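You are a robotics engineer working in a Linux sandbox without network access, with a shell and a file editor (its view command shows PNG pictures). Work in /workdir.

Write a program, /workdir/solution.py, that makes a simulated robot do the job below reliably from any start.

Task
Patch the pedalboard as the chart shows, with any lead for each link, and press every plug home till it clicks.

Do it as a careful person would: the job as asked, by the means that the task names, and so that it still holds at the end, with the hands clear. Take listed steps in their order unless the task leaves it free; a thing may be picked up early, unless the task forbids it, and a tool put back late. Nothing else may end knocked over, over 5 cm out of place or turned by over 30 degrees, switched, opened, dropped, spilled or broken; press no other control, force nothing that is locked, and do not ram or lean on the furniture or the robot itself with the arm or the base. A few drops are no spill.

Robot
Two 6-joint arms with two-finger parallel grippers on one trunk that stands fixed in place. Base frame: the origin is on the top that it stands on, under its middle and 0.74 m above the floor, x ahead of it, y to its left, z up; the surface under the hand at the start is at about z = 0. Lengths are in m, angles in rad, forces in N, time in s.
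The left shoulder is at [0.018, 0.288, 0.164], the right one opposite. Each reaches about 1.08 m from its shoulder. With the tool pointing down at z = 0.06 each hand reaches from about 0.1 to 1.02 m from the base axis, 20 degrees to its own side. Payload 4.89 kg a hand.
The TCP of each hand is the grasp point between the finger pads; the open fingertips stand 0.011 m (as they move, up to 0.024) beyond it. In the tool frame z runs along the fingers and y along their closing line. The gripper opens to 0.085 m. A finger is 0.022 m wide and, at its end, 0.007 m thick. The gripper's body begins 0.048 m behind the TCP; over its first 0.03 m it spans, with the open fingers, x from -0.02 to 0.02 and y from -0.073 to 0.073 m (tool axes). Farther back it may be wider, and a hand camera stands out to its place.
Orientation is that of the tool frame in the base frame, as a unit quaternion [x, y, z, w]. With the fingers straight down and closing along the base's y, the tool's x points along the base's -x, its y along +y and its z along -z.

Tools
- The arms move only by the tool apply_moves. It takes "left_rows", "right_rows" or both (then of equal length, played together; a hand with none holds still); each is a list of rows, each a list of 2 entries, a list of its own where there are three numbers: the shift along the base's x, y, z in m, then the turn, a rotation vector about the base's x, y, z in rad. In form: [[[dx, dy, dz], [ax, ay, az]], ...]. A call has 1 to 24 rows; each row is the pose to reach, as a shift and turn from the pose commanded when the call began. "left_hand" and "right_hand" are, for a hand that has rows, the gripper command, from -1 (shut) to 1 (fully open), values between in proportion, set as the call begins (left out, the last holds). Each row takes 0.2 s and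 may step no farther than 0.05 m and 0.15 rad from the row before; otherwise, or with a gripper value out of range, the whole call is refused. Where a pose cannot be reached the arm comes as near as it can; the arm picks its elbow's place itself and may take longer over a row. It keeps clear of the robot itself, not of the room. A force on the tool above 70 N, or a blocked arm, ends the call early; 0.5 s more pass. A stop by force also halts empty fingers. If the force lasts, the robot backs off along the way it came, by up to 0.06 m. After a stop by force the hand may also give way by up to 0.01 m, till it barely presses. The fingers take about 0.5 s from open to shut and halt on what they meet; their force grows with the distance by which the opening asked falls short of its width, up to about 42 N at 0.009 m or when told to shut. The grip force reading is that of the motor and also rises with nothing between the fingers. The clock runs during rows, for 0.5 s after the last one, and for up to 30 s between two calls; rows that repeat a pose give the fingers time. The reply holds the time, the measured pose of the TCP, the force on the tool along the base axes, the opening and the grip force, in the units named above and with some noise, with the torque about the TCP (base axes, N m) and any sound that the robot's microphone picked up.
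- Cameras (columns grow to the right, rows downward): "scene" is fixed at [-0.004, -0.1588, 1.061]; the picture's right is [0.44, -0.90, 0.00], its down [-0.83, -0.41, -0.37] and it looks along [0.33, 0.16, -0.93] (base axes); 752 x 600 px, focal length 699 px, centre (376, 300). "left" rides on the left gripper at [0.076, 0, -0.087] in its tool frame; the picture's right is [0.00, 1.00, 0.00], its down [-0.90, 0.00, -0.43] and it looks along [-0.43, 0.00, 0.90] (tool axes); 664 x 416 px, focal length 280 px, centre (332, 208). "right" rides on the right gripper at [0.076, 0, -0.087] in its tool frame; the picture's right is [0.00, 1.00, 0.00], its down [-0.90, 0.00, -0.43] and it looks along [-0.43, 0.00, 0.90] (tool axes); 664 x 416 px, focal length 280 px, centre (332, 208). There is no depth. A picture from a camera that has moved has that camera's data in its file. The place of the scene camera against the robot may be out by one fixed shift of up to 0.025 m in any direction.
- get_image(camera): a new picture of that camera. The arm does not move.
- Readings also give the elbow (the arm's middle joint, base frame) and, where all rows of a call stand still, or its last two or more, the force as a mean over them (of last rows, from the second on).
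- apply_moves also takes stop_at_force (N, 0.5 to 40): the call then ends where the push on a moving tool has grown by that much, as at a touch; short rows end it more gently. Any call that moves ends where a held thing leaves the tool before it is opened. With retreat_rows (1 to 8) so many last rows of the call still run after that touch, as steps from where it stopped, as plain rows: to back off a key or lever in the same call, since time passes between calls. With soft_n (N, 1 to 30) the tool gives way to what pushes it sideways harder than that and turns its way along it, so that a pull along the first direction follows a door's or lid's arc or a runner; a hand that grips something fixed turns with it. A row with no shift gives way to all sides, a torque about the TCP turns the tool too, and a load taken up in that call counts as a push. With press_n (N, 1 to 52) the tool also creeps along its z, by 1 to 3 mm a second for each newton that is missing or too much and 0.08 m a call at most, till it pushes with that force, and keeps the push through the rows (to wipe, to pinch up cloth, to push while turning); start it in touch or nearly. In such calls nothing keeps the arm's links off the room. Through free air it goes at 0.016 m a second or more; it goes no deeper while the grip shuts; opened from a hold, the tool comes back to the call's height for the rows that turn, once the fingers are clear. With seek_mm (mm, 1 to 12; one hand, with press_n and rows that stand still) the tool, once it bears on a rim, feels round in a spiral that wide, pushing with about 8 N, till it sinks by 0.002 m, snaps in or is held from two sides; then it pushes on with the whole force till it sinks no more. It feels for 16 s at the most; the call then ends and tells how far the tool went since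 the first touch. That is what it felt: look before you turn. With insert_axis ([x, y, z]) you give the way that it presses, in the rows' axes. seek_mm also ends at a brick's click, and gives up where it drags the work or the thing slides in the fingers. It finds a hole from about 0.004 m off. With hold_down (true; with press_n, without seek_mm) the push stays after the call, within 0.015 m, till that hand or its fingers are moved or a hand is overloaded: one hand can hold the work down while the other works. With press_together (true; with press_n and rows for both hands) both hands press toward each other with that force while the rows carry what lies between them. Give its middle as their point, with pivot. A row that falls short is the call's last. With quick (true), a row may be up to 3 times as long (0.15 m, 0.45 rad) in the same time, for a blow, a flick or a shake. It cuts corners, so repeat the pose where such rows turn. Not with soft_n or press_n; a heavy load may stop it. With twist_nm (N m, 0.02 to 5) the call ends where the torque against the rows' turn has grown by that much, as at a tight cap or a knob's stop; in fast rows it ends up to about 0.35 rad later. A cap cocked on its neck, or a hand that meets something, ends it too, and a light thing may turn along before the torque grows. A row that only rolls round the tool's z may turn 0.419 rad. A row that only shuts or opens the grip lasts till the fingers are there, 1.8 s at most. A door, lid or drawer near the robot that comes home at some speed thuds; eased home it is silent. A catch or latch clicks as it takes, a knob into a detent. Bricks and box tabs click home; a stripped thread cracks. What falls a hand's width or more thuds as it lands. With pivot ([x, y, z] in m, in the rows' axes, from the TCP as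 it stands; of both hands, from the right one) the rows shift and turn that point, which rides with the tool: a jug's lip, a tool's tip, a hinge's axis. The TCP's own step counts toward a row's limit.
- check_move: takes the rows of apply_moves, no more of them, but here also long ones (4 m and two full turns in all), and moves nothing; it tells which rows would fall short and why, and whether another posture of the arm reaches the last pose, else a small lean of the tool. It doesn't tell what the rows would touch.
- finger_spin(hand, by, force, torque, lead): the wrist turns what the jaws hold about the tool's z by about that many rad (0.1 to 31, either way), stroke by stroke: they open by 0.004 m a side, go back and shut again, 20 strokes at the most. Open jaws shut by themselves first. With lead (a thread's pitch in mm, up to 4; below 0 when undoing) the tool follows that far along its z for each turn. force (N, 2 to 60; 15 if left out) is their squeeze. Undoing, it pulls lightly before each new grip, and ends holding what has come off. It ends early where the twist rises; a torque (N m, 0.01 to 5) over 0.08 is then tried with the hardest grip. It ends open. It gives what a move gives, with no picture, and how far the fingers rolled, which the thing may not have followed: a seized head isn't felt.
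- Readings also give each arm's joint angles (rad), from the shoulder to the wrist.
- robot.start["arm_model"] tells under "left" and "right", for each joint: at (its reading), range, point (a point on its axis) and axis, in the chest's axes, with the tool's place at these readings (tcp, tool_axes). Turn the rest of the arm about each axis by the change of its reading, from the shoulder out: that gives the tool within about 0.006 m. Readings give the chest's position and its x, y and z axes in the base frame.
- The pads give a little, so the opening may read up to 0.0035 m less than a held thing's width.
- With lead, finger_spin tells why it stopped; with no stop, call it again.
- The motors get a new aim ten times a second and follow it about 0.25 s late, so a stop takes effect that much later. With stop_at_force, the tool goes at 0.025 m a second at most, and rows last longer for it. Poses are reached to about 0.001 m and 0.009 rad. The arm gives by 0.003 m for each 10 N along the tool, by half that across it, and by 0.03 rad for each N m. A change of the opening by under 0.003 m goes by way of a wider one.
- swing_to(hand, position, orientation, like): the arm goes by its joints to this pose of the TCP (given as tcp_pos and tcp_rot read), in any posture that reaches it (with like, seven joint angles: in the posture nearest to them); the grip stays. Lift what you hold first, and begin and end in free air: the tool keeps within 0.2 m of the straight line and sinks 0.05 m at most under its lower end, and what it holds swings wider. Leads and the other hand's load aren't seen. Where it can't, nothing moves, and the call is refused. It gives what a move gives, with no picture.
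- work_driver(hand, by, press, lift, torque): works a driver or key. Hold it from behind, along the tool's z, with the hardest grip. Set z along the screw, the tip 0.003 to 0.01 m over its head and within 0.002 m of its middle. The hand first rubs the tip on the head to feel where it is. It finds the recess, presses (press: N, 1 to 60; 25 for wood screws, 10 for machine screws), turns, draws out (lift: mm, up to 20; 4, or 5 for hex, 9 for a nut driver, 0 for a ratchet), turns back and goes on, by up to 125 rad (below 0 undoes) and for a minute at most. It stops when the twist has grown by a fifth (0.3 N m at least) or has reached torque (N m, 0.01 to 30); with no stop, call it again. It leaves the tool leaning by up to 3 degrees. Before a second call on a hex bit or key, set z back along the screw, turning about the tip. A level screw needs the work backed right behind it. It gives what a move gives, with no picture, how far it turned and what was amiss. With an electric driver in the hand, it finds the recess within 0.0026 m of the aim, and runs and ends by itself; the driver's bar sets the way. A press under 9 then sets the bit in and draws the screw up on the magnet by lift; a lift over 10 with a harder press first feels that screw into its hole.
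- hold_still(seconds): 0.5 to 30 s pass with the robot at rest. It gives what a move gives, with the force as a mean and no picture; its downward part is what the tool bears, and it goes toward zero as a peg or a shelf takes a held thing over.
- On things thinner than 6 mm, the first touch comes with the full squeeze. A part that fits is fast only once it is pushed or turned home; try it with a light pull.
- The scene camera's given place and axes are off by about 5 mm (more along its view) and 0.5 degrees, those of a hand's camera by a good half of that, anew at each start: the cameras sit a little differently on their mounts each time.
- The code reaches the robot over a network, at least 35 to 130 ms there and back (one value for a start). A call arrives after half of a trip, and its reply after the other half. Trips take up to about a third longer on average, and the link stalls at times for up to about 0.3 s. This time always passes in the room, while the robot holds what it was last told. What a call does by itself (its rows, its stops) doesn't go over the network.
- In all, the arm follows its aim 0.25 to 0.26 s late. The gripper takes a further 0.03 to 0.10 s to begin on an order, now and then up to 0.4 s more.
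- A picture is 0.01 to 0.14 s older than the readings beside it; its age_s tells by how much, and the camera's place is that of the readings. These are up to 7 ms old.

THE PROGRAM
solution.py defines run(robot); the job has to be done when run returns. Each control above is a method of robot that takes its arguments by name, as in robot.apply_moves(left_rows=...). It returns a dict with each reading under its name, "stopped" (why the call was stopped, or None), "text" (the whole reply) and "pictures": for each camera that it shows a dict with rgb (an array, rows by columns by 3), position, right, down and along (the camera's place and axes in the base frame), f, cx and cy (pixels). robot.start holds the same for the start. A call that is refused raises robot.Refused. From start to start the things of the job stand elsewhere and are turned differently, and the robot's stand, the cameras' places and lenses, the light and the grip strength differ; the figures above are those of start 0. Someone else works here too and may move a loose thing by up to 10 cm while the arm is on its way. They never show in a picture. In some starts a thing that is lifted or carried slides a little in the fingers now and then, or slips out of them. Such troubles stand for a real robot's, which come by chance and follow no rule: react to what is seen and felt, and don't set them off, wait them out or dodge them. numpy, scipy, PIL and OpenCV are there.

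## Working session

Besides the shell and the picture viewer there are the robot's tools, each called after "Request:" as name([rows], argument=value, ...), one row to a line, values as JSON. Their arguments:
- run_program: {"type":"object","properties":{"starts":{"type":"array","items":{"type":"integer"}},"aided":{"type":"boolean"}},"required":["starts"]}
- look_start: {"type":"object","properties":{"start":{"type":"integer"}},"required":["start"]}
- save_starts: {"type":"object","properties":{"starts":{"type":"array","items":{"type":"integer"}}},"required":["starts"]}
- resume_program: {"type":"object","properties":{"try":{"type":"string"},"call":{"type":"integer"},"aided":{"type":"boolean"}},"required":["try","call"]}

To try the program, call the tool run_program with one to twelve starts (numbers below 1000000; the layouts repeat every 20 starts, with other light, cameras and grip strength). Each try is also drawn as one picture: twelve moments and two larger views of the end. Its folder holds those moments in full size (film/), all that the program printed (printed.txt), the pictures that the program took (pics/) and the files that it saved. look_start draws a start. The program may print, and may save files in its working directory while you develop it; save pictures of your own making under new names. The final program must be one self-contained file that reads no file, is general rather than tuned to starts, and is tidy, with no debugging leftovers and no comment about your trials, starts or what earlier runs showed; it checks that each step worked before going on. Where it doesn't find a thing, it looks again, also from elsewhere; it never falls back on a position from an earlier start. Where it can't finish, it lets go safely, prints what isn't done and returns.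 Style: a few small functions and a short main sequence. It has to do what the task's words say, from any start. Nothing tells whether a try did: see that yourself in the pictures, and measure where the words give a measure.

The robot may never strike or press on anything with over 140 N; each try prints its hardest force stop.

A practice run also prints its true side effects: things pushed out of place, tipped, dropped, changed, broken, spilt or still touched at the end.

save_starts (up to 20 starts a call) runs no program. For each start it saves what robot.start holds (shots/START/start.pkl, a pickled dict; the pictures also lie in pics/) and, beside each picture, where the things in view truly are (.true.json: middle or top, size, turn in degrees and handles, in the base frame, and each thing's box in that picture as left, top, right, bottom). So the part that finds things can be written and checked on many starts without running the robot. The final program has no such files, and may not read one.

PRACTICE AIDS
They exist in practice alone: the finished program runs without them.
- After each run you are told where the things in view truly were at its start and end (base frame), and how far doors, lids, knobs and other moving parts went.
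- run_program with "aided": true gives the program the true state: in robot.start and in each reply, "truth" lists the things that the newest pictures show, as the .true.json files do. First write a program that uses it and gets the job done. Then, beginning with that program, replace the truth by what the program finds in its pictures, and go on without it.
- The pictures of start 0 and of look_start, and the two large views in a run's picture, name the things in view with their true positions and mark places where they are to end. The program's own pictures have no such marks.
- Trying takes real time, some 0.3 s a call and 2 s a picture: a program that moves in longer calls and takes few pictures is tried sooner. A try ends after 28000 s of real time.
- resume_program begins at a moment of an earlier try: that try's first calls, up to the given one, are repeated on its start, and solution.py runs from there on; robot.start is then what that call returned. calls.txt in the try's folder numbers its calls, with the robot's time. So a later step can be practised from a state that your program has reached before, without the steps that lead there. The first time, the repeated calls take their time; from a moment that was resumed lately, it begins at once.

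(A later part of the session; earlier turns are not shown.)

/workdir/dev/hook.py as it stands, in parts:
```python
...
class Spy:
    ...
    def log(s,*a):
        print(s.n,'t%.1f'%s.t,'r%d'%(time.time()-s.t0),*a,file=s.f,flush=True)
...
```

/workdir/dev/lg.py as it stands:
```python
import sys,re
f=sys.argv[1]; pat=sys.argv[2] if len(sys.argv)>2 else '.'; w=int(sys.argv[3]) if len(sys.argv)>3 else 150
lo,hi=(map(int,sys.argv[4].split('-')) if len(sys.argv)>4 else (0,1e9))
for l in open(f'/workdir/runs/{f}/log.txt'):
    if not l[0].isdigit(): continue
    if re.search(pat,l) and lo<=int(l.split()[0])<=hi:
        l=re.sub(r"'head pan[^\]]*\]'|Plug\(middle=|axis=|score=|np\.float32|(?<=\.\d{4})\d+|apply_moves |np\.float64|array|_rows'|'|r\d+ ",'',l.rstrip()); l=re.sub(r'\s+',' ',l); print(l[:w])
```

```bash
cd /workdir; cat dev/hooktest.py; echo ------; cat dev/hooktest2.py; echo -----; cat dev/l2.sh; ls runs/035_start15; grep -n -i "stop" runs/035_start15/log.txt | cut -c1-260 | head -40
```

```text
LOG=lambda *a: DEBUG['log'](*a)
def guarded(rig,goals,f=4): return rig.move(goals,pace=0.005,stop_at_force=f)
def hooked_hands(rig): return [h for h in HANDS if '(%s hand)'%h in str(rig.reading['stopped'])]
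def photo(rig,hand):
    o=OTHER[hand]; P=rig.pose[hand].place
    rig.robot.get_image(camera='scene'); rig.look(hand)
    if not guarded(rig,{o:rig.pose[o].moved([-0.02,0,0.34-rig.pose[o].place[2]])}): return
    for s in (115,80,45):
        sight=SIDE[hand]*s
        cam=Pose(P+0.15*UP-0.23*heading(sight),sight-SIDE[hand]*22,32)
        g=cam.moved(-cam.turn.apply(CAMERA_AT))
        if rig.reaches({o:[g.moved(0.1*UP),g]}):
            rig.move({o:g.moved(0.1*UP)},**openings([o],OPEN)); rig.move({o:g}); rig.look(o); rig.move({o:g.moved(0.1*UP)})
    rig.move({o:rest_pose(o)}); rig.robot.get_image(camera='scene')
def release(rig,hand,home):
    for k,(lean,back,gap) in enumerate([(-20,0.07,0.025),(-20,0.1,0.0),(0,0.05,0.085),(-30,0.0,0.04)]):
        guarded(rig,{hand:drawn_back(home)},6); rig.grip([hand],gap)
        p=drawn_back(home); p=Pose(p.place-back*heading(p.yaw),p.yaw,lean)
        ok=guarded(rig,{hand:p},6) and guarded(rig,{hand:p.moved(0.18*UP)},4)
        print('release',k,ok)
        if ok: return True
    return False
def retreat(rig,tag):
    rig.grips.clear(); rig.grip(HANDS,0.025); homes=dict(rig.pose)
    ok=guarded(rig,{h:drawn_back(rig.pose[h]) for h in HANDS},5) and guarded(rig,{h:rig.pose[h].moved([-0.01,0,0.12]) for h in HANDS})
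    if not ok:
        hs=hooked_hands(rig); print('HOOK',tag,rig.robot.n,hs,rig.pose[hs[0]].place-homes[hs[0]].place); LOG('HOOK',hs)
        if DEBUG.setdefault('photos',0)<3: DEBUG['photos']+=1; photo(rig,hs[0])
        if not release(rig,hs[0],homes[hs[0]]): raise SystemExit
    rig.move({h:Pose(np.r_[rig.pose[h].place[:2],0.36],rig.pose[h].yaw,rig.pose[h].lean) for h in HANDS})
def back_off(rig): retreat(rig,'real')
def run(robot):
    robot=Spy(robot); DEBUG['log']=robot.log
    rig=Rig(robot); bench=study(rig); rng=np.random.default_rng(0); n=0
    try:
        for k,link in enumerate(bench.links[:4]):
            if not make_link(rig,bench,link): break
            bench.made.append(link)
            for rep in range(6):
                nxt=bench.links[k+1+rep%(4-k)]
                rig.grips={h:upright_grip(rng.uniform(24,42)) for h in HANDS}; rig.grip(HANDS,0.014)
                try:
                    aims=choose_aims(rig,bench,nxt); sweep_in(rig,bench,aims)
                except Trouble as e: print(e); rig.grips.clear(); continue
                guarded(rig,{h:a.over(-SHAFT+0.002) for h,a in aims.items()},8); n+=1
                retreat(rig,(k,rep))
    except SystemExit: pass
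    finally:
        print('dry sweeps',n); robot.done(); pickle.dump((bench.board.middle, bench.board.yaw, rig.mounts),open('calib.pkl','wb'))
------
LOG=lambda *a: DEBUG['log'](*a)
def guarded(rig,goals,f=4): return rig.move(goals,pace=0.005,stop_at_force=f)
def hooked_hands(rig): return [h for h in HANDS if '(%s hand)'%h in str(rig.reading['stopped'])]
def photo(rig,hand):
    o=OTHER[hand]; P=rig.pose[hand].place
    rig.robot.get_image(camera='scene'); rig.look(hand)
    if not guarded(rig,{o:rig.pose[o].moved([-0.02,0,0.34-rig.pose[o].place[2]])}): return
    for s in (115,80,45):
        sight=SIDE[hand]*s
        cam=Pose(P+0.15*UP-0.23*heading(sight),sight-SIDE[hand]*22,32)
        g=cam.moved(-cam.turn.apply(CAMERA_AT))
        if rig.reaches({o:[g.moved(0.1*UP),g]}):
            rig.move({o:g.moved(0.1*UP)},**openings([o],OPEN)); rig.move({o:g}); rig.look(o); rig.move({o:g.moved(0.1*UP)})
    rig.move({o:rest_pose(o)}); rig.robot.get_image(camera='scene')
def release(rig,hand,home):
    for k,(lean,back,gap) in enumerate([(-20,0.07,0.025),(-20,0.1,0.0),(0,0.05,0.085),(-30,0.0,0.04)]):
        guarded(rig,{hand:drawn_back(home)},6); rig.grip([hand],gap)
        p=drawn_back(home); p=Pose(p.place-back*heading(p.yaw),p.yaw,lean)
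        ok=guarded(rig,{hand:p},6) and guarded(rig,{hand:p.moved(0.18*UP)},4)
        print('release',k,ok)
        if ok: return True
    return False

def retreat(rig,tag):
    rig.grip(HANDS,0.025); homes=dict(rig.pose)
    ok=guarded(rig,{h:drawn_back(rig.pose[h]) for h in HANDS},10) and guarded(rig,{h:rig.pose[h].moved([-0.01,0,0.1]) for h in HANDS},5)
    if not ok:
        hs=hooked_hands(rig); print('HOOK',tag,rig.robot.n,hs,rig.pose[hs[0]].place-homes[hs[0]].place); LOG('HOOK',hs)
        photo(rig,hs[0])
        if not release(rig,hs[0],homes[hs[0]]): raise SystemExit
    return ok
def back_off(rig):
    rig.grips.clear(); retreat(rig,'real')
    rig.move({h:Pose(np.r_[rig.pose[h].place[:2],0.36],rig.pose[h].yaw,rig.pose[h].lean) for h in HANDS})
def sweep_in(rig, bench, aims):
    ahead = heading(bench.board.yaw); over=DEBUG.get('over',0.06)
    def ways(backs):
        return {hand: [aim.over(height).moved(shift * ahead) for height, shift in [(0.2, -back), (0.025, -back), (0.025, over), (0.03, 0)]]
                for (hand, aim), back in zip(aims.items(), backs)}
    choices = sorted(itertools.product((0.05, 0.025, 0), repeat=2), key=sum, reverse=True)
    backs = next((backs for backs in choices if rig.reaches(ways(backs))), (0, 0))
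    for poses in zip(*ways(backs).values()): rig.go(dict(zip(aims, poses)), pace=0.03)
real_plug_in=plug_in
def plug_in(rig,bench,link):
    while bench.made and DEBUG.setdefault(link,0)<5:
        DEBUG[link]+=1; DEBUG['over']=[0.06,0.08][DEBUG[link]%2]
        aims=choose_aims(rig,bench,link); sweep_in(rig,bench,aims)
        try:
            check_sockets(rig,aims)
            for h in HANDS: enter(rig,h,aims[h])
        except Trouble as e:
            print(e)
            if draw_out(rig,bench,aims): raise
            raise SystemExit
        guarded(rig,{h:rig.pose[h].moved(-(0.021-depth_in(rig,h,aims[h]))*UP) for h in HANDS},5)
        homes=dict(rig.pose); DEBUG['n']=DEBUG.get('n',0)+1
        if not retreat(rig,(len(bench.made),DEBUG[link],DEBUG['over'])): raise SystemExit
        rig.move({h:drawn_back(p) for h,p in homes.items()})
        if not rig.move({h:p.moved(-0.002*UP) for h,p in homes.items()},pace=0.005,stop_at_force=12): print('no way back'); raise SystemExit
        rig.grip(HANDS,0,4)
        if not all(rig.holds(h) for h in HANDS): print('no regrip'); raise SystemExit
        if not draw_out(rig,bench,aims): print('DRAWOUT STOP',rig.robot.n); rig.robot.get_image(camera='scene'); rig.look('left'); rig.look('right'); raise SystemExit
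        measure_grips(rig)
    DEBUG['over']=0.06
    return real_plug_in(rig,bench,link)
def run(robot):
    robot=Spy(robot); DEBUG['log']=robot.log
    rig=Rig(robot); bench=study(rig)
    try:
        for link in bench.links:
            if not make_link(rig,bench,link): break
            bench.made.append(link)
    except SystemExit: pass
    finally:
        print('cycles',DEBUG.get('n'),'links',len(bench.made)); robot.done(); pickle.dump((bench.board.middle, bench.board.yaw, rig.mounts),open('calib.pkl','wb'))
-----
python /workdir/dev/lg.py "$1" "$2" 2000 "$3" | sed -E 's/stopped in row ([0-9]+) \((left|right) hand\): (.{30})[^|]*/STOP\1:\3 /; s/\["?STOP[^|]*//' | cut -c1-${4:-170}
calib.pkl
calls.txt
film
film.png
log.txt
pics
pics.pkl
printed.txt
solution.py
58:56 t57.0 r100 take_plug apply_moves {'left_rows': 5, 'stop_at_force': 10}   | l [0.4063 0.3832 0.0289] F[-1.2, -0.9, -0.5] g0.0351
120:106 t134.3 r244 enter apply_moves {'left_rows': 5, 'stop_at_force': 8}   | l [0.3977 0.0895 0.1163] F[-1.9, -2.8, 3.3] g0.0132
124:109 t137.8 r250 enter apply_moves {'right_rows': 5, 'stop_at_force': 8}   | r [ 0.3357 -0.0945  0.1153] F[-1.1, 0.5, 1.6] g0.0135
126:110 t139.9 r254 press apply_moves {'left_rows': 7, 'stop_at_force': 28}  ['heard: snap'] | l [0.3977 0.0889 0.0978] F[-4.5, -1.2, 20.3] g0.0132
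129:112 t141.6 r256 press apply_moves {'left_rows': 2, 'stop_at_force': 22}   | l [0.3977 0.0889 0.0978] F[-5.1, -0.6, 25.3] g0.0132
132:114 t144.3 r261 press apply_moves {'right_rows': 7, 'stop_at_force': 28}  ['heard: snap'] | r [ 0.3352 -0.0946  0.0953] F[-2.0, -2.7, 21.1] g0.0135
135:116 t146.1 r264 press apply_moves {'right_rows': 2, 'stop_at_force': 22}   | r [ 0.3352 -0.0947  0.0954] F[-4.9, -0.5, 19.7] g0.0135
139:119 t151.8 r269 guarded apply_moves {'left_rows': 13, 'right_rows': 13, 'stop_at_force': 10}   | l [0.3728 0.1045 0.1471] F[0.4, 0.0, -0.8] g0.0254 | r [ 0.2979 -0.0929  0.1378] F[1.0, 0.0, 0.5] g0.0258
140:120 t154.5 r271 guarded apply_moves {'left_rows': 11, 'right_rows': 11, 'stop_at_force': 5}   | l [0.3688 0.1067 0.1968] F[0.4, 0.1, -0.6] g0.0254 | r [ 0.2925 -0.093   0.1884] F[-0.3, 0.5, -0.3] g0.0258
141:121 t157.3 r273 guarded apply_moves {'left_rows': 11, 'right_rows': 11, 'stop_at_force': 5}   | l [0.3612 0.1028 0.2505] F[-0.4, -0.1, 0.1] g0.0254 | r [ 0.2871 -0.0935  0.2384] F[-0.8, -0.4, -0.8] g0.0258
169:147 t182.3 r305 take_plug apply_moves {'left_rows': 5, 'stop_at_force': 10}   | l [0.2234 0.4164 0.0284] F[1.2, -0.1, -0.1] g0.0347
239:203 t266.0 r465 enter apply_moves {'left_rows': 6, 'stop_at_force': 8}   | l [0.4067 0.1328 0.1203] F[-1.4, 1.0, -0.2] g0.0141
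243:206 t269.4 r471 enter apply_moves {'right_rows': 5, 'stop_at_force': 8} stopped in row 4 (right hand): the force on the tool changed by as much as was asked; the commanded pose now lies on the row's line, as far along as the tool got ["stopped in row 4 (ri
245:207 t275.2 r483 enter apply_moves {'right_rows': 3, 'press_n': 10, 'seek_mm': 5, 'insert_axis': [0, 0, -1]} stopped in row 3 (right hand): it sank and bears again, or is held from two sides; the commanded pose is now the measured one ['the right tool went 
247:208 t276.5 r485 guarded apply_moves {'left_rows': 3, 'right_rows': 3, 'stop_at_force': 5} stopped in row 3 (right hand): the force on the tool changed by as much as was asked; the commanded pose now lies on the row's line, as far along as the tool got ["st
249:210 t281.0 r491 guarded apply_moves {'left_rows': 13, 'right_rows': 13, 'stop_at_force': 10}   | l [0.3772 0.1505 0.1637] F[0.0, -1.0, -0.6] g0.0259 | r [ 0.304  -0.0629  0.156 ] F[-0.1, -0.5, 0.1] g0.0257
250:211 t283.8 r493 guarded apply_moves {'left_rows': 11, 'right_rows': 11, 'stop_at_force': 5}   | l [0.3732 0.151  0.2148] F[-0.2, 0.2, 0.1] g0.0259 | r [ 0.3003 -0.0626  0.2055] F[0.0, 0.3, 0.1] g0.0257
251:212 t286.5 r494 guarded apply_moves {'left_rows': 11, 'right_rows': 11, 'stop_at_force': 5}   | l [0.3681 0.1513 0.2647] F[0.1, 0.0, 0.4] g0.0259 | r [ 0.2944 -0.0625  0.2564] F[0.7, 0.0, -0.9] g0.0257
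253:214 t290.8 r498 plug_in apply_moves {'left_rows': 13, 'right_rows': 13, 'stop_at_force': 12}   | l [0.4067 0.1319 0.1134] F[-0.9, 0.3, 0.0] g0.0259 | r [ 0.3425 -0.0613  0.1108] F[0.1, -0.8, -0.5] g0.0257
255:216 t294.6 r505 gently apply_moves {'left_rows': 5, 'right_rows': 5, 'stop_at_force': 10}   | l [0.4063 0.1331 0.1564] F[0.3, -0.6, -0.8] g0.0141 | r [ 0.346  -0.0637  0.1521] F[0.1, 0.2, -0.3] g0.0140
256:217 t297.2 r510 gently apply_moves {'left_rows': 5, 'right_rows': 5, 'stop_at_force': 10}   | l [0.3585 0.1481 0.156 ] F[-0.8, 0.1, 0.1] g0.0141 | r [ 0.2986 -0.049   0.1515] F[0.3, -1.2, -0.7] g0.0140
257:218 t304.8 r522 gently apply_moves {'left_rows': 18, 'right_rows': 18, 'stop_at_force': 10}   | l [0.3596 0.1483 0.3315] F[1.2, -1.0, 0.3] g0.0141 | r [ 0.2972 -0.0481  0.3257] F[0.4, -0.1, 0.2] g0.0140
278:234 t322.5 r554 enter apply_moves {'left_rows': 6, 'stop_at_force': 8}   | l [0.4074 0.1333 0.1168] F[-3.5, -0.6, 3.9] g0.0141
282:237 t326.1 r559 enter apply_moves {'right_rows': 6, 'stop_at_force': 8}   | r [ 0.3423 -0.0621  0.1178] F[-0.3, -0.2, 2.6] g0.0140
284:238 t327.5 r562 guarded apply_moves {'left_rows': 3, 'right_rows': 3, 'stop_at_force': 5} stopped in row 3 (right hand): the force on the tool changed by as much as was asked; the commanded pose now lies on the row's line, as far along as the tool got ["st
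286:240 t332.4 r566 guarded apply_moves {'left_rows': 13, 'right_rows': 13, 'stop_at_force': 10}   | l [0.3789 0.1514 0.1586] F[0.1, 0.2, -0.8] g0.0256 | r [ 0.3044 -0.0613  0.1547] F[-0.4, -0.4, -0.2] g0.0243
287:241 t335.2 r568 guarded apply_moves {'left_rows': 11, 'right_rows': 11, 'stop_at_force': 5}   | l [0.3746 0.152  0.2094] F[-0.2, 0.4, 0.4] g0.0256 | r [ 0.3001 -0.0611  0.2049] F[-0.4, 0.4, -0.6] g0.0243
288:242 t338.0 r569 guarded apply_moves {'left_rows': 11, 'right_rows': 11, 'stop_at_force': 5}   | l [0.3692 0.1514 0.2592] F[-0.5, -0.8, 0.4] g0.0256 | r [ 0.2949 -0.0608  0.2555] F[-0.2, -0.2, -0.1] g0.0243
290:244 t342.3 r572 plug_in apply_moves {'left_rows': 13, 'right_rows': 13, 'stop_at_force': 12}   | l [0.4074 0.1328 0.1063] F[-0.1, 0.4, 0.4] g0.0256 | r [ 0.339  -0.0595  0.107 ] F[0.5, 0.1, -0.9] g0.0243
292:246 t346.3 r578 gently apply_moves {'left_rows': 5, 'right_rows': 5, 'stop_at_force': 10}   | l [0.4065 0.135  0.1539] F[0.8, 0.2, 0.4] g0.0139 | r [ 0.3424 -0.0637  0.1531] F[0.2, 0.9, -0.2] g0.0141
293:247 t348.8 r582 gently apply_moves {'left_rows': 5, 'right_rows': 5, 'stop_at_force': 10}   | l [0.3599 0.1498 0.1524] F[0.5, -0.4, -0.6] g0.0139 | r [ 0.297  -0.0483  0.1529] F[-0.2, 0.8, -1.3] g0.0141
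294:248 t356.4 r593 gently apply_moves {'left_rows': 18, 'right_rows': 18, 'stop_at_force': 10}   | l [0.3606 0.1487 0.3286] F[0.3, 1.2, 0.9] g0.0139 | r [ 0.2954 -0.048   0.3276] F[-0.5, 0.4, 0.3] g0.0141
315:264 t374.5 r629 enter apply_moves {'left_rows': 6, 'stop_at_force': 8}   | l [0.4073 0.1336 0.1153] F[-1.4, -2.0, 1.7] g0.0139
319:267 t378.0 r635 enter apply_moves {'right_rows': 6, 'stop_at_force': 8} stopped in row 5 (right hand): the force on the tool changed by as much as was asked; the commanded pose now lies on the row's line, as far along as the tool got ["stopped in row 5 (ri
321:268 t381.8 r641 enter apply_moves {'right_rows': 3, 'press_n': 10, 'seek_mm': 5, 'insert_axis': [0, 0, -1]} stopped in row 3 (right hand): it sank and bears again, or is held from two sides; the commanded pose is now the measured one ['the right tool went 
323:269 t383.2 r643 guarded apply_moves {'left_rows': 3, 'right_rows': 3, 'stop_at_force': 5} stopped in row 3 (left hand): the force on the tool changed by as much as was asked; the commanded pose now lies on the row's line, as far along as the tool got ["sto
325:271 t387.7 r647 guarded apply_moves {'left_rows': 13, 'right_rows': 13, 'stop_at_force': 10}   | l [0.3781 0.152  0.1571] F[-0.1, 0.4, -0.4] g0.0258 | r [ 0.3013 -0.0604  0.154 ] F[0.3, 0.0, 0.0] g0.0242
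326:272 t390.5 r649 guarded apply_moves {'left_rows': 11, 'right_rows': 11, 'stop_at_force': 5}   | l [0.3724 0.1523 0.2059] F[-0.3, 0.1, -0.2] g0.0258 | r [ 0.296  -0.0599  0.2021] F[-0.4, 0.0, 0.2] g0.0242
327:273 t393.2 r650 guarded apply_moves {'left_rows': 11, 'right_rows': 11, 'stop_at_force': 5}   | l [0.3681 0.1515 0.2563] F[0.3, 0.1, 0.0] g0.0258 | r [ 0.2904 -0.0611  0.2526] F[0.1, -0.3, 0.9] g0.0242
329:275 t397.6 r653 plug_in apply_moves {'left_rows': 13, 'right_rows': 13, 'stop_at_force': 12}   | l [0.4074 0.1354 0.1025] F[0.3, -0.1, 0.4] g0.0258 | r [ 0.3386 -0.0615  0.1042] F[0.6, -0.1, -0.3] g0.0242
```

```bash
cd /workdir; grep -n "above\|70 N\|overload\|blocked\|TROUBLE" runs/035_start15/log.txt | cut -c1-330 | head -30; cat runs/035_start15/printed.txt | cut -c1-200 | head -30; wc -l runs/035_start15/log.txt
```

```text
342:284 t418.3 r687 TROUBLE a plug sits badly in the fingers
750:610 t957.0 r1431 TROUBLE a plug sits badly in the fingers
1044:842 t1319.5 r1957 TROUBLE a plug sits badly in the fingers
1329:1070 t1685.9 r2514 TROUBLE a plug sits badly in the fingers
1487:1196 t1910.4 r2930 enter apply_moves {'left_rows': 3, 'press_n': 10, 'seek_mm': 5, 'insert_axis': [0, 0, -1]} stopped in row 3 (left hand): the force on the tool passed its limit at 70 N (the readings are from after the stop); the commanded pose is now the measured one ["left hand out of reach, approached as far as the arm 
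1489:1197 t1911.8 r2935 press apply_moves {'right_rows': 7, 'stop_at_force': 28} stopped in row 4 (left hand): the force on the tool passed its limit at 70 N (the readings are from after the stop); the commanded pose is now the measured one ['stopped in row 4 (left hand): the force on the tool passed its limit at 70 N (the readi
1493:1199 t1912.5 r2938 blocked 280.0
1498:1203 t1917.5 r2957 press apply_moves {'right_rows': 2, 'stop_at_force': 22} stopped in row 2 (left hand): the arm was blocked; the commanded pose is now the measured one ['stopped in row 2 (left hand): the arm was blocked; the commanded pose is now the measured one'] | r [0.3844 0.0572 0.0954] F[3.9, 1.9, -3.6] g0.0136
1505:1207 t1920.0 r2971 blocked 280.0
1507:1209 t1922.2 r2980 press apply_moves {'left_rows': 3, 'stop_at_force': 36} stopped in row 3 (left hand): the force on the tool passed its limit at 70 N (the readings are from after the stop); the commanded pose is now the measured one ["left hand out of reach, approached as far as the arm can: row 2 (row 2: the arm would me
1509:1210 t1923.2 r2984 press apply_moves {'left_rows': 1} stopped in row 1 (left hand): the force on the tool passed its limit at 70 N (the readings are from after the stop); the commanded pose is now the measured one ['stopped in row 1 (left hand): the force on the tool passed its limit at 70 N (the readings are from after the
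1511:1211 t1923.2 r2985 blocked 280.0
1515:1214 t1926.7 r3001 press apply_moves {'left_rows': 1} stopped in row 1 (left hand): the force on the tool passed its limit at 70 N (the readings are from after the stop); the commanded pose is now the measured one ['stopped in row 1 (left hand): the force on the tool passed its limit at 70 N (the readings are from after the
1517:1215 t1926.7 r3003 blocked 280.0
1523:1219 t1928.9 r3014 blocked 280.0
1527:1222 t1931.1 r3023 press apply_moves {'left_rows': 1} stopped in row 1 (left hand): the force on the tool passed its limit at 70 N (the readings are from after the stop); the commanded pose is now the measured one ['stopped in row 1 (left hand): the force on the tool passed its limit at 70 N (the readings are from after the
Trying again: a plug sits badly in the fingers
Trying again: a plug sits badly in the fingers
Trying again: a plug sits badly in the fingers
Trying again: a plug sits badly in the fingers
cycles 20 links 4
1532 runs/035_start15/log.txt
```

```bash
cd /workdir; sed -n 1465,1532p runs/035_start15/log.txt | cut -c1-900 | sed -E 's/the commanded pose (is now the measured one|now lies on the row.s line, as far along as the tool got)//g; s/\(the readings are from after the stop\)//g; s/the force on the tool//g' | cut -c1-520
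```

```text
1181 t1877.7 r2852 pic left measure_grips
1181 t1877.7 r2853 edges [0.8366 0.8605]
1181 t1877.7 r2853 edges [0.8358 0.8374]
1181 t1877.7 r2853 grips {'left': Grip(offset=array([ 0.0005, -0.0005,  0.0181]), lean=np.float64(38.7), trusted=True), 'right': Grip(offset=array([0.0047, 0.0001, 0.0149]), lean=np.float64(29.449999999999996), trusted=True)}
1182 t1877.7 r2854 choose_aims check_move {'left_rows': 5, 'right_rows': 5}  ['every row is in reach']
1182 t1877.7 r2854 inward (15, 15)
1183 t1877.7 r2854 <genexpr> check_move {'left_rows': 4, 'right_rows': 4}  ['every row is in reach']
1184 t1880.8 r2858 sweep_in apply_moves {'left_rows': 8, 'right_rows': 8}   | l [0.3901 0.2557 0.3226] F[0.2, -0.6, 0.2] g0.0138 | r [0.3398 0.0685 0.3244] F[-0.2, -0.6, 0.4] g0.0136
1185 t1882.5 r2861 sweep_in apply_moves {'left_rows': 6, 'right_rows': 6}  ["left hand out of reach, approached as far as the arm can: row 6 (row 6: the arm would meet the robot's body; short by 0.004 m and 0.0 rad)"] | l [0.3911 0.2555 0.1514] F[0.9, 0.1, -0.7] g0.0138 | r [0.3407 0.0692 0.1492] F[-0.8, -0.2, 0.6] g0.0136
1186 t1883.9 r2865 sweep_in apply_moves {'left_rows': 4, 'right_rows': 4}   | l [0.4967 0.2205 0.1536] F[-0.9, -0.6, 0.0] g0.0138 | r [0.4458 0.037  0.1476] F[-0.4, -0.2, 0.4] g0.0136
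1187 t1885.1 r2868 sweep_in apply_moves {'left_rows': 3, 'right_rows': 3}   | l [0.4362 0.2413 0.152 ] F[-0.5, 0.1, -0.4] g0.0138 | r [0.3871 0.0539 0.154 ] F[0.0, 0.3, -0.7] g0.0136
1188 t1885.1 r2870 pic left check_sockets
1189 t1885.1 r2871 pic right check_sockets
1189 t1885.1 r2871 holes [-1.   0.4] [-0.   0.2]
1190 t1886.4 r2874 enter apply_moves {'right_rows': 3}   | r [0.3885 0.0531 0.129 ] F[0.9, -0.6, -0.4] g0.0136
1191 t1887.2 r2875 enter apply_moves {'right_rows': 1}   | r [0.3874 0.0549 0.127 ] F[0.2, -0.9, -0.4] g0.0136
1192 t1889.0 r2879 enter apply_moves {'right_rows': 6, 'stop_at_force': 8}   | r [0.3872 0.0545 0.1127] F[0.6, 0.7, 3.8] g0.0136
1192 t1889.0 r2879 depth 0.012271690630877304
1193 t1890.2 r2882 enter apply_moves {'left_rows': 3}   | l [0.4357 0.2437 0.1267] F[0.1, -0.2, 0.0] g0.0138
1194 t1891.0 r2884 enter apply_moves {'left_rows': 1}   | l [0.4379 0.2419 0.1273] F[0.5, -0.6, -0.4] g0.0138
1195 t1892.3 r2887 enter apply_moves {'left_rows': 5, 'stop_at_force': 8} stopped in row 4 (left hand):  changed by as much as was asked;  ["stopped in row 4 (left hand):  changed by as much as was asked; "] | l [0.4388 0.2419 0.1223] F[-0.5, -1.2, 2.1] g0.0138
1195 t1892.3 r2887 depth 0.0018966254468878313
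1196 t1910.4 r2930 enter apply_moves {'left_rows': 3, 'press_n': 10, 'seek_mm': 5, 'insert_axis': [0, 0, -1]} stopped in row 3 (left hand):  passed its limit at 70 N ;  ["left hand out of reach, approached as far as the arm can: row 3 (row 3: the arm would meet the robot's body; short by 0.0 m and 0.0 rad)", 'the left tool went since the first touch: [-0.0059, 0.0015, -0.0152]', 'heard: snap', 'stopped in row 3 (left hand):  passed its limit at 70 N ; '] | l [0.4318 0.2431 0.09  ] F[-13.8, 3.3, 2.1] g0.0138
1196 t1910.4 r2930 sought depth 0.0339819031172652
1197 t1911.8 r2935 press apply_moves {'right_rows': 7, 'stop_at_force': 28} stopped in row 4 (left hand):  passed its limit at 70 N ;  ['stopped in row 4 (left hand):  passed its limit at 70 N ; '] | r [0.3848 0.0557 0.1073] F[-1.9, 0.7, 2.3] g0.0136
1197 t1911.8 r2935 home depth 0.017691565990400546 9
1198 t1912.5 r2937 press apply_moves {'right_rows': 1}   | r [0.3847 0.0561 0.1071] F[0.0, 2.5, 0.1] g0.0136
1199 t1912.5 r2938 pic right press_home
1199 t1912.5 r2938 blocked 280.0
1200 t1913.6 r2943 shake_free apply_moves {'right_rows': 2, 'stop_at_force': 10}   | r [0.3848 0.0564 0.1145] F[-2.6, 1.1, 1.2] g0.0136
1201 t1915.8 r2951 press apply_moves {'right_rows': 8, 'stop_at_force': 36}  ['heard: snap'] | r [0.3844 0.0567 0.0943] F[0.1, -1.7, 17.3] g0.0136
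1201 t1915.8 r2951 home depth 0.030656829930661697 10
1202 t1916.5 r2954 press apply_moves {'right_rows': 1}   | r [0.3847 0.0568 0.0944] F[-4.2, 0.2, 12.6] g0.0136
1203 t1917.5 r2957 press apply_moves {'right_rows': 2, 'stop_at_force': 22} stopped in row 2 (left hand): the arm was blocked;  ['stopped in row 2 (left hand): the arm was blocked; '] | r [0.3844 0.0572 0.0954] F[3.9, 1.9, -3.6] g0.0136
1203 t1917.5 r2957 home depth 0.02957161363895494 10
1204 t1918.2 r2961 press apply_moves {'right_rows': 1}   | r [0.3844 0.0572 0.0956] F[-4.7, -3.1, 10.1] g0.0136
1205 t1919.2 r2965 press apply_moves {'left_rows': 3, 'stop_at_force': 28}  ["left hand out of reach, approached as far as the arm can: row 2 (row 2: the arm would meet the robot's body; short by 0.005 m and 0.0 rad)"] | l [0.4308 0.2444 0.0899] F[-17.9, 9.4, 13.8] g0.0138
1205 t1919.2 r2965 home depth 0.034135266554629826 10
1206 t1920.0 r2970 press apply_moves {'left_rows': 1}   | l [0.4313 0.2447 0.0906] F[9.7, 1.5, -10.1] g0.0138
1207 t1920.0 r2971 pic left press_home
1207 t1920.0 r2971 blocked 280.0
1208 t1920.7 r2974 shake_free apply_moves {'left_rows': 6, 'stop_at_force': 10} stopped in row 1 (left hand):  changed by as much as was asked;  ["stopped in row 1 (left hand):  changed by as much as was asked; "] | l [0.4308 0.2445 0.0898] F[5.8, 0.3, -5.9] g0.0138
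1209 t1922.2 r2980 press apply_moves {'left_rows': 3, 'stop_at_force': 36} stopped in row 3 (left hand):  passed its limit at 70 N ;  ["left hand out of reach, approached as far as the arm can: row 2 (row 2: the arm would meet the robot's body; short by 0.007 m and 0.0 rad)", 'stopped in row 3 (left hand):  passed its limit at 70 N ; '] | l [0.43   0.2448 0.0898] F[10.3, -2.0, -3.3] g0.0138
1209 t1922.2 r2980 home depth 0.03430705703306433 10
1210 t1923.2 r2984 press apply_moves {'left_rows': 1} stopped in row 1 (left hand):  passed its limit at 70 N ;  ['stopped in row 1 (left hand):  passed its limit at 70 N ; '] | l [0.4297 0.2445 0.0898] F[9.6, -0.7, -2.0] g0.0138
1211 t1923.2 r2985 pic left press_home
1211 t1923.2 r2985 blocked 280.0
1212 t1924.0 r2989 shake_free apply_moves {'left_rows': 7, 'stop_at_force': 10} stopped in row 1 (left hand):  changed by as much as was asked;  ["stopped in row 1 (left hand):  changed by as much as was asked; "] | l [0.4295 0.245  0.09  ] F[4.6, -0.6, -8.9] g0.0138
1213 t1925.7 r2997 press apply_moves {'left_rows': 3, 'stop_at_force': 36} stopped in row 3 (left hand):  changed by as much as was asked;  ["left hand out of reach, approached as far as the arm can: row 2 (row 2: the arm would meet the robot's body; short by 0.007 m and 0.0 rad)", "stopped in row 3 (left hand):  changed by as much as was asked; "] | l [0.4286 0.2452 0.0903] F[-7.6, 4.0, -5.7] g0.0138
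1213 t1925.7 r2997 home depth 0.03385712528688333 10
1214 t1926.7 r3001 press apply_moves {'left_rows': 1} stopped in row 1 (left hand):  passed its limit at 70 N ;  ['stopped in row 1 (left hand):  passed its limit at 70 N ; '] | l [0.4286 0.2452 0.0901] F[7.1, -1.6, -6.2] g0.0138
1215 t1926.7 r3003 pic left press_home
1215 t1926.7 r3003 blocked 280.0
1216 t1927.4 r3006 shake_free apply_moves {'left_rows': 7, 'stop_at_force': 10} stopped in row 1 (left hand):  changed by as much as was asked;  ["stopped in row 1 (left hand):  changed by as much as was asked; "] | l [0.4278 0.2456 0.09  ] F[4.9, 1.7, -8.5] g0.0138
1217 t1928.2 r3009 press apply_moves {'left_rows': 3, 'stop_at_force': 40}  ["left hand out of reach, approached as far as the arm can: row 1 (row 1: the arm would meet the robot's body; short by 0.004 m and 0.0 rad)"] | l [0.4284 0.2453 0.0897] F[-5.7, 4.1, 2.6] g0.0138
1217 t1928.2 r3009 home depth 0.034463622492651766 10
1218 t1928.9 r3012 press apply_moves {'left_rows': 1}   | l [0.4277 0.2455 0.0903] F[4.5, 0.8, -8.9] g0.0138
1219 t1928.9 r3014 pic left press_home
1219 t1928.9 r3014 blocked 280.0
1220 t1929.7 r3016 shake_free apply_moves {'left_rows': 6, 'stop_at_force': 10} stopped in row 1 (left hand):  changed by as much as was asked;  ["stopped in row 1 (left hand):  changed by as much as was asked; "] | l [0.4279 0.2454 0.0898] F[5.9, 0.9, 11.5] g0.0138
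1221 t1930.5 r3020 press apply_moves {'left_rows': 3, 'stop_at_force': 40}  ["left hand out of reach, approached as far as the arm can: row 1 (row 1: the arm would meet the robot's body; short by 0.004 m and 0.0 rad)"] | l [0.428  0.2453 0.0898] F[6.6, -0.1, 4.7] g0.0138
1221 t1930.5 r3020 home depth 0.0343905016776876 10
1222 t1931.1 r3023 press apply_moves {'left_rows': 1} stopped in row 1 (left hand):  passed its limit at 70 N ;  ['stopped in row 1 (left hand):  passed its limit at 70 N ; '] | l [0.4273 0.2455 0.0903] F[-6.1, 4.4, -7.0] g0.0138
1223 t1933.6 r3030 retreat apply_moves {'left_hand': -0.4117647058823529, 'right_hand': -0.4117647058823529, 'left_rows': 3, 'right_rows': 3}   | l [0.4272 0.2456 0.0897] F[0.7, 0.1, 0.2] g0.0257 | r [0.3822 0.058  0.0973] F[0.2, 0.9, 0.6] g0.0250
1224 t1934.3 r3032 guarded apply_moves {'left_rows': 13, 'right_rows': 13, 'stop_at_force': 10}  ["left hand out of reach, approached as far as the arm can: row 1 (row 1: the arm would meet the robot's body; short by 0.005 m and 0.0 rad)"] | l [0.4272 0.2457 0.0897] F[-0.2, -0.7, 0.2] g0.0257 | r [0.3798 0.0576 0.1007] F[-0.4, 0.4, -0.9] g0.0250
1225 t1937.1 r3039 guarded apply_moves {'left_rows': 11, 'right_rows': 11, 'stop_at_force': 5}   | l [0.4216 0.2453 0.1392] F[0.3, 0.3, 0.2] g0.0257 | r [0.375  0.0571 0.1505] F[0.0, 0.9, 0.5] g0.0254
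1226 t1939.9 r3041 guarded apply_moves {'left_rows': 11, 'right_rows': 11, 'stop_at_force': 5}   | l [0.4186 0.2459 0.1902] F[-0.1, 0.0, -0.2] g0.0257 | r [0.3704 0.0581 0.2005] F[0.7, -0.5, -0.7] g0.0254
1227 t1941.4 r3042 back_off apply_moves {'left_rows': 4, 'right_rows': 4}   | l [0.4162 0.2461 0.3611] F[0.0, -0.2, 0.1] g0.0257 | r [0.37   0.0541 0.36  ] F[-0.3, -0.5, 0.2] g0.0254
```

```bash
cd /workdir; grep -l "would me" runs/*/log.txt | head -40; grep -h "would me" runs/*/log.txt | grep -o "would me[^\"]*" | cut -c1-100 | sed -E 's/[0-9.]+/N/g' | sort | uniq -c | sort -rn | head
```

```text
runs/018_start0/log.txt
runs/018_start8/log.txt
runs/020_start20/log.txt
runs/020_start22/log.txt
runs/020_start28/log.txt
runs/020_start31/log.txt
runs/021_start0/log.txt
runs/022_start40/log.txt
runs/022_start41/log.txt
runs/022_start43/log.txt
runs/022_start45/log.txt
runs/022_start49/log.txt
runs/022_start51/log.txt
runs/022_start53/log.txt
runs/022_start54/log.txt
runs/024_start8/log.txt
runs/025_start60/log.txt
runs/025_start61/log.txt
runs/025_start69/log.txt
runs/025_start71/log.txt
runs/025_start74/log.txt
runs/025_start79/log.txt
runs/026_start80/log.txt
runs/026_start81/log.txt
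runs/026_start82/log.txt
runs/026_start83/log.txt
runs/026_start85/log.txt
runs/026_start86/log.txt
runs/026_start87/log.txt
runs/026_start88/log.txt
runs/026_start92/log.txt
runs/026_start94/log.txt
runs/026_start99/log.txt
runs/027_start109/log.txt
runs/027_start110/log.txt
runs/027_start111/log.txt
runs/027_start112/log.txt
runs/027_start113/log.txt
runs/027_start114/log.txt
runs/027_start115/log.txt
   2120 would meet the robot's body; short by N m and N rad; another posture of the arm reaches the la
   1641 would meet the robot's body; short by N m and N rad; no clear posture reaches the last pose fr
    199 would meet the robot's body; short by N m and N rad; another posture of the arm reaches the las
    165 would meet the other arm; short by N m and N rad; no clear posture reaches the last pose from 
    161 would meet the robot's body; short by N m and N rad; no clear posture reaches the last pose fro
     27 would meet the robot's body; short by N m and N rad)
     17 would meet the other arm; short by N m and N rad; no clear posture reaches the last pose from h
     12 would meet the robot's body; short by N m and N rad; no clear posture reaches the last pose 
      6 would meet the other arm; short by N m and N rad; another posture of the arm reaches the last 
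      4 would meet the robot's body; short by N m and N rad; another posture of the arm reaches the 
```

```bash
cd /workdir; cat > dev/t35.py <<'E'
import glob,re,sys
rows=[]
for f in sorted(glob.glob('runs/0[23]*/log.txt')):
    if int(f[5:8])<25: continue
    L=open(f).read().split('\n')
    for i,l in enumerate(L):
        if 'seek_mm' in l:
            try:
                d0=float(L[i-1].split()[-1]); d1=float(L[i+1].split()[-1])
            except: continue
            t0=float(L[i-1].split()[1][1:]); t1=float(l.split()[1][1:])
            m=re.search(r'first touch: \[([^\]]*)\]',l); w=[float(x) for x in m.group(1).split(',')] if m else [9,9,9]
            why=re.search(r'stopped in row \d \(\w+ hand\): (.{25})',l); 
            F=re.search(r'F\[([^\]]*)\]',L[i-2]).group(1)
            rows.append((f[5:-8],round(d0*1e3,1),round(d1*1e3,1),round(t1-t0,1),[round(x*1e3,1) for x in w],round((d1+w[2])*1e3,1),'snap' in l,why.group(1)[:14] if why else None,F))
print(len(rows))
inside=[r for r in rows if r[5]>6]
print('first touch inside',len(inside),'snap',sum(r[6] for r in rows))
import collections
print(collections.Counter(r[7] for r in rows))
for r in rows:
    if r[3]>7 or r[6] or r[2]<6: print(*r)
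print()
for r in rows[:25]: print(*r)
E
python dev/t35.py | cut -c1-160
```

```text
102
first touch inside 39 snap 1
Counter({'it sank and be': 100, None: 1, 'the force on t': 1})
025_start61 2.4 20.5 9.2 [0.6, -1.4, -3.1] 17.4 False it sank and be -1.2, 0.3, -0.5
026_start88 3.1 20.5 8.0 [-0.5, 1.5, -2.5] 18.0 False it sank and be -0.2, 0.0, -0.2
026_start94 -0.3 16.7 7.6 [-1.8, 0.0, -16.7] -0.0 False it sank and be 0.4, 0.5, 1.1
027_start111 0.6 2.1 17.0 [-3.2, 4.2, -1.4] 0.7 False None 0.2, -0.1, 1.1
027_start112 2.9 25.2 11.5 [-1.0, -0.2, -7.2] 18.0 False it sank and be -1.2, -0.2, 0.1
029_start129 2.6 27.0 14.8 [-1.1, -1.1, -8.6] 18.4 False it sank and be -0.2, -0.9, 0.6
029_start130 2.3 19.9 7.8 [-0.6, 1.6, -2.6] 17.3 False it sank and be -1.0, 1.2, 0.8
029_start133 0.0 17.9 10.8 [0.2, -1.4, -2.2] 15.7 False it sank and be -0.7, -0.4, 0.4
029_start134 2.1 23.0 13.0 [-1.5, 0.1, -5.6] 17.4 False it sank and be -0.9, 0.3, 1.0
032_start4 2.0 20.5 9.9 [2.1, -1.4, -2.6] 17.9 False it sank and be -0.1, 0.1, 1.1
033_start5 2.4 20.6 8.9 [-0.2, -1.7, -2.6] 18.0 False it sank and be -0.3, -0.3, 0.3
033_start5 1.6 19.8 10.3 [-1.3, -0.8, -2.3] 17.5 False it sank and be -0.2, 0.0, 1.1
034_start12 2.3 20.3 9.5 [1.4, -0.4, -2.5] 17.8 False it sank and be -1.0, 0.0, -0.1
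035_start15 1.9 34.0 18.1 [-5.9, 1.5, -15.2] 18.8 True the force on t -0.5, -1.2, 2.1
035_start17 2.0 20.7 10.1 [0.3, -1.2, -2.6] 18.1 False it sank and be -1.0, 0.4, 1.3
035_start3 1.9 23.6 13.1 [-1.4, 0.6, -5.8] 17.8 False it sank and be -0.7, 0.5, -0.5
035_start8 0.9 28.8 20.1 [8.5, 3.3, -29.1] -0.3 False it sank and be 0.4, 0.6, 0.6

025_start60 2.0 20.0 3.6 [-0.5, 0.2, -17.2] 2.8 False it sank and be -0.2, 1.3, 1.4
025_start61 2.4 20.5 9.2 [0.6, -1.4, -3.1] 17.4 False it sank and be -1.2, 0.3, -0.5
025_start69 1.3 18.4 5.1 [1.7, 0.6, -17.3] 1.1 False it sank and be 1.5, -0.2, 2.0
025_start69 0.1 16.8 5.4 [-1.5, 0.1, -16.5] 0.3 False it sank and be -0.1, -0.4, 0.0
025_start74 2.6 20.2 4.0 [-0.8, -0.2, -7.7] 12.5 False it sank and be -1.7, 0.0, 0.4
025_start79 1.4 19.2 3.5 [-0.4, -0.4, -17.3] 1.9 False it sank and be -1.1, -1.3, -0.3
025_start79 2.5 19.2 4.2 [-0.8, -0.2, -7.5] 11.7 False it sank and be -0.6, 0.0, 0.9
025_start79 1.9 20.3 4.5 [0.5, -0.7, -8.0] 12.3 False it sank and be -0.9, -0.4, 0.6
026_start82 1.8 19.8 4.5 [-0.3, 0.2, -7.6] 12.2 False it sank and be -0.9, 0.5, 2.1
026_start83 2.9 20.1 4.2 [-0.7, 0.1, -7.6] 12.5 False it sank and be -0.7, -0.7, 0.7
026_start83 0.5 17.5 5.9 [1.3, -0.2, -17.2] 0.3 False it sank and be 0.5, -1.7, 1.7
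026_start85 2.5 19.0 4.6 [0.2, 0.1, -8.4] 10.6 False it sank and be 0.4, -0.5, 1.7
026_start86 2.2 19.9 4.4 [-0.5, -0.2, -7.4] 12.5 False it sank and be -0.2, 0.3, 0.9
026_start86 2.1 20.0 3.3 [-0.3, 0.1, -16.6] 3.4 False it sank and be -0.5, 0.7, 0.1
026_start87 2.8 19.7 3.9 [-0.6, 0.0, -7.3] 12.4 False it sank and be -0.3, 0.2, 0.5
026_start87 2.1 18.9 5.2 [-2.0, -0.1, -16.6] 2.3 False it sank and be -1.1, 1.0, 2.7
026_start88 -1.1 17.0 6.5 [0.1, -4.0, -18.2] -1.2 False it sank and be 0.6, -0.2, -0.4
026_start88 3.1 20.5 8.0 [-0.5, 1.5, -2.5] 18.0 False it sank and be -0.2, 0.0, -0.2
026_start94 -0.3 16.7 7.6 [-1.8, 0.0, -16.7] -0.0 False it sank and be 0.4, 0.5, 1.1
026_start94 5.1 19.4 4.0 [0.0, -1.7, -9.2] 10.2 False it sank and be 1.6, -3.9, 0.3
026_start99 2.1 19.7 4.5 [-0.1, 0.0, -7.5] 12.2 False it sank and be -0.6, 0.5, 0.5
027_start109 0.7 16.6 3.7 [1.4, -0.2, -15.6] 1.0 False it sank and be 2.2, -1.0, 0.0
027_start110 3.1 20.2 4.2 [0.0, -0.1, -7.4] 12.8 False it sank and be 0.9, -0.6, -0.7
027_start111 0.3 10.7 5.3 [-3.1, 0.0, -10.3] 0.4 False it sank and be -0.1, -0.6, 0.2
027_start111 0.6 2.1 17.0 [-3.2, 4.2, -1.4] 0.7 False None 0.2, -0.1, 1.1
```

```bash
cd /workdir; grep -n "back_off\|rise\|recover" runs/033_start17/log.txt | cut -c1-250 | head -24; cat runs/033_start17/printed.txt | head; ls runs/033_start17/pics | tail -20 | tr '\n' ' '
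```

```text
2:2 t1.0 r0 rise apply_moves {'left_rows': 1}   | l [0.5651 0.2725 0.2803] F[0.7, 0.0, 0.0] g0.0850
3:3 t2.5 r1 rise apply_moves {'left_rows': 4}   | l [0.5652 0.2718 0.4207] F[0.3, -0.5, 0.1] g0.0850
5:5 t3.5 r2 rise apply_moves {'right_rows': 1}   | r [ 0.6239 -0.2529  0.333 ] F[-1.0, -0.2, -1.4] g0.0852
6:6 t4.6 r3 rise apply_moves {'right_rows': 2}   | r [ 0.6225 -0.2526  0.4186] F[-0.1, -0.2, 0.8] g0.0852
32:32 t33.2 r46 rise apply_moves {'left_rows': 1}   | l [0.4293 0.2341 0.2231] F[-0.9, -0.1, -0.3] g0.0850
33:33 t34.6 r47 rise apply_moves {'left_rows': 4}   | l [0.4289 0.2341 0.381 ] F[0.8, 1.0, -0.7] g0.0850
35:35 t35.7 r47 rise apply_moves {'right_rows': 1}   | r [ 0.4222 -0.0352  0.2236] F[0.7, 0.2, 0.9] g0.0852
36:36 t37.1 r48 rise apply_moves {'right_rows': 4}   | r [ 0.4217 -0.035   0.3808] F[-0.2, -0.2, 0.2] g0.0852
59:59 t67.5 r81 recover hold_still {'seconds': 1.0}  
61:61 t68.5 r82 rise apply_moves {'right_rows': 1}   | r [ 0.4434 -0.2452  0.1479] F[0.3, 0.4, -0.2] g0.0604
62:62 t70.2 r83 rise apply_moves {'right_rows': 5}   | r [ 0.4424 -0.2466  0.35  ] F[0.2, -0.7, 0.3] g0.0604
63:63 t72.2 r84 recover apply_moves {'right_rows': 6}   | r [ 0.359  -0.3005  0.449 ] F[-0.2, -0.1, 0.6] g0.0604
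64:64 t73.0 r84 recover apply_moves {'left_rows': 1}   | l [0.3602 0.3    0.4498] F[0.5, -0.6, -0.5] g0.0744
82:82 t89.7 r95 recover hold_still {'seconds': 1.0}  
84:84 t90.7 r96 rise apply_moves {'left_rows': 1}   | l [0.243  0.2963 0.1476] F[0.2, 0.0, 0.1] g0.0610
85:85 t92.4 r97 rise apply_moves {'left_rows': 5}   | l [0.2427 0.295  0.3519] F[-0.1, 0.0, 0.0] g0.0610
86:86 t94.3 r97 recover apply_moves {'left_rows': 6}   | l [0.3593 0.3001 0.4507] F[-0.7, -0.5, -0.2] g0.0610
87:87 t95.1 r98 recover apply_moves {'right_rows': 1}   | r [ 0.3602 -0.3002  0.4499] F[-0.1, -0.8, -0.1] g0.0604
107:107 t113.0 r111 recover hold_still {'seconds': 1.0}  
109:109 t114.0 r112 rise apply_moves {'right_rows': 1}   | r [ 0.2633 -0.3723  0.1467] F[-0.5, -0.3, -0.1] g0.0607
110:110 t115.7 r113 rise apply_moves {'right_rows': 5}   | r [ 0.2635 -0.3727  0.3508] F[-0.9, 0.3, 0.7] g0.0607
111:111 t116.6 r114 recover apply_moves {'left_rows': 1}   | l [0.3602 0.3    0.4499] F[0.2, -0.4, 1.2] g0.0610
112:112 t119.0 r115 recover apply_moves {'right_rows': 9}   | r [ 0.3599 -0.3     0.45  ] F[0.7, 1.2, 0.2] g0.0607
125:125 t134.2 r126 recover hold_still {'seconds': 1.0}  
squeezed [ 0.4375 -0.2452  0.007 ] 0.0276
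squeezed [0.2001 0.296  0.007 ] 0.0308
squeezed [ 0.1886 -0.3522  0.007 ] 0.0347
squeezed [0.4446 0.435  0.007 ] 0.0277
squeezed [ 0.2053 -0.1732  0.007 ] 0.0383
Trying again: two plugs had to be parted first
Trying again: two plugs had to be parted first
made
Trying again: a plug sits badly in the fingers
made
960_left.json 960_left.png 961_right.json 961_right.png 965_right.json 965_right.png 967_left.json 967_left.png 975_left.json 975_left.png 976_right.json 976_right.png 981_left.json 981_left.png 982_right.json 982_right.png 984_left.json 984_left.png 985_right.json 985_right.png 
```

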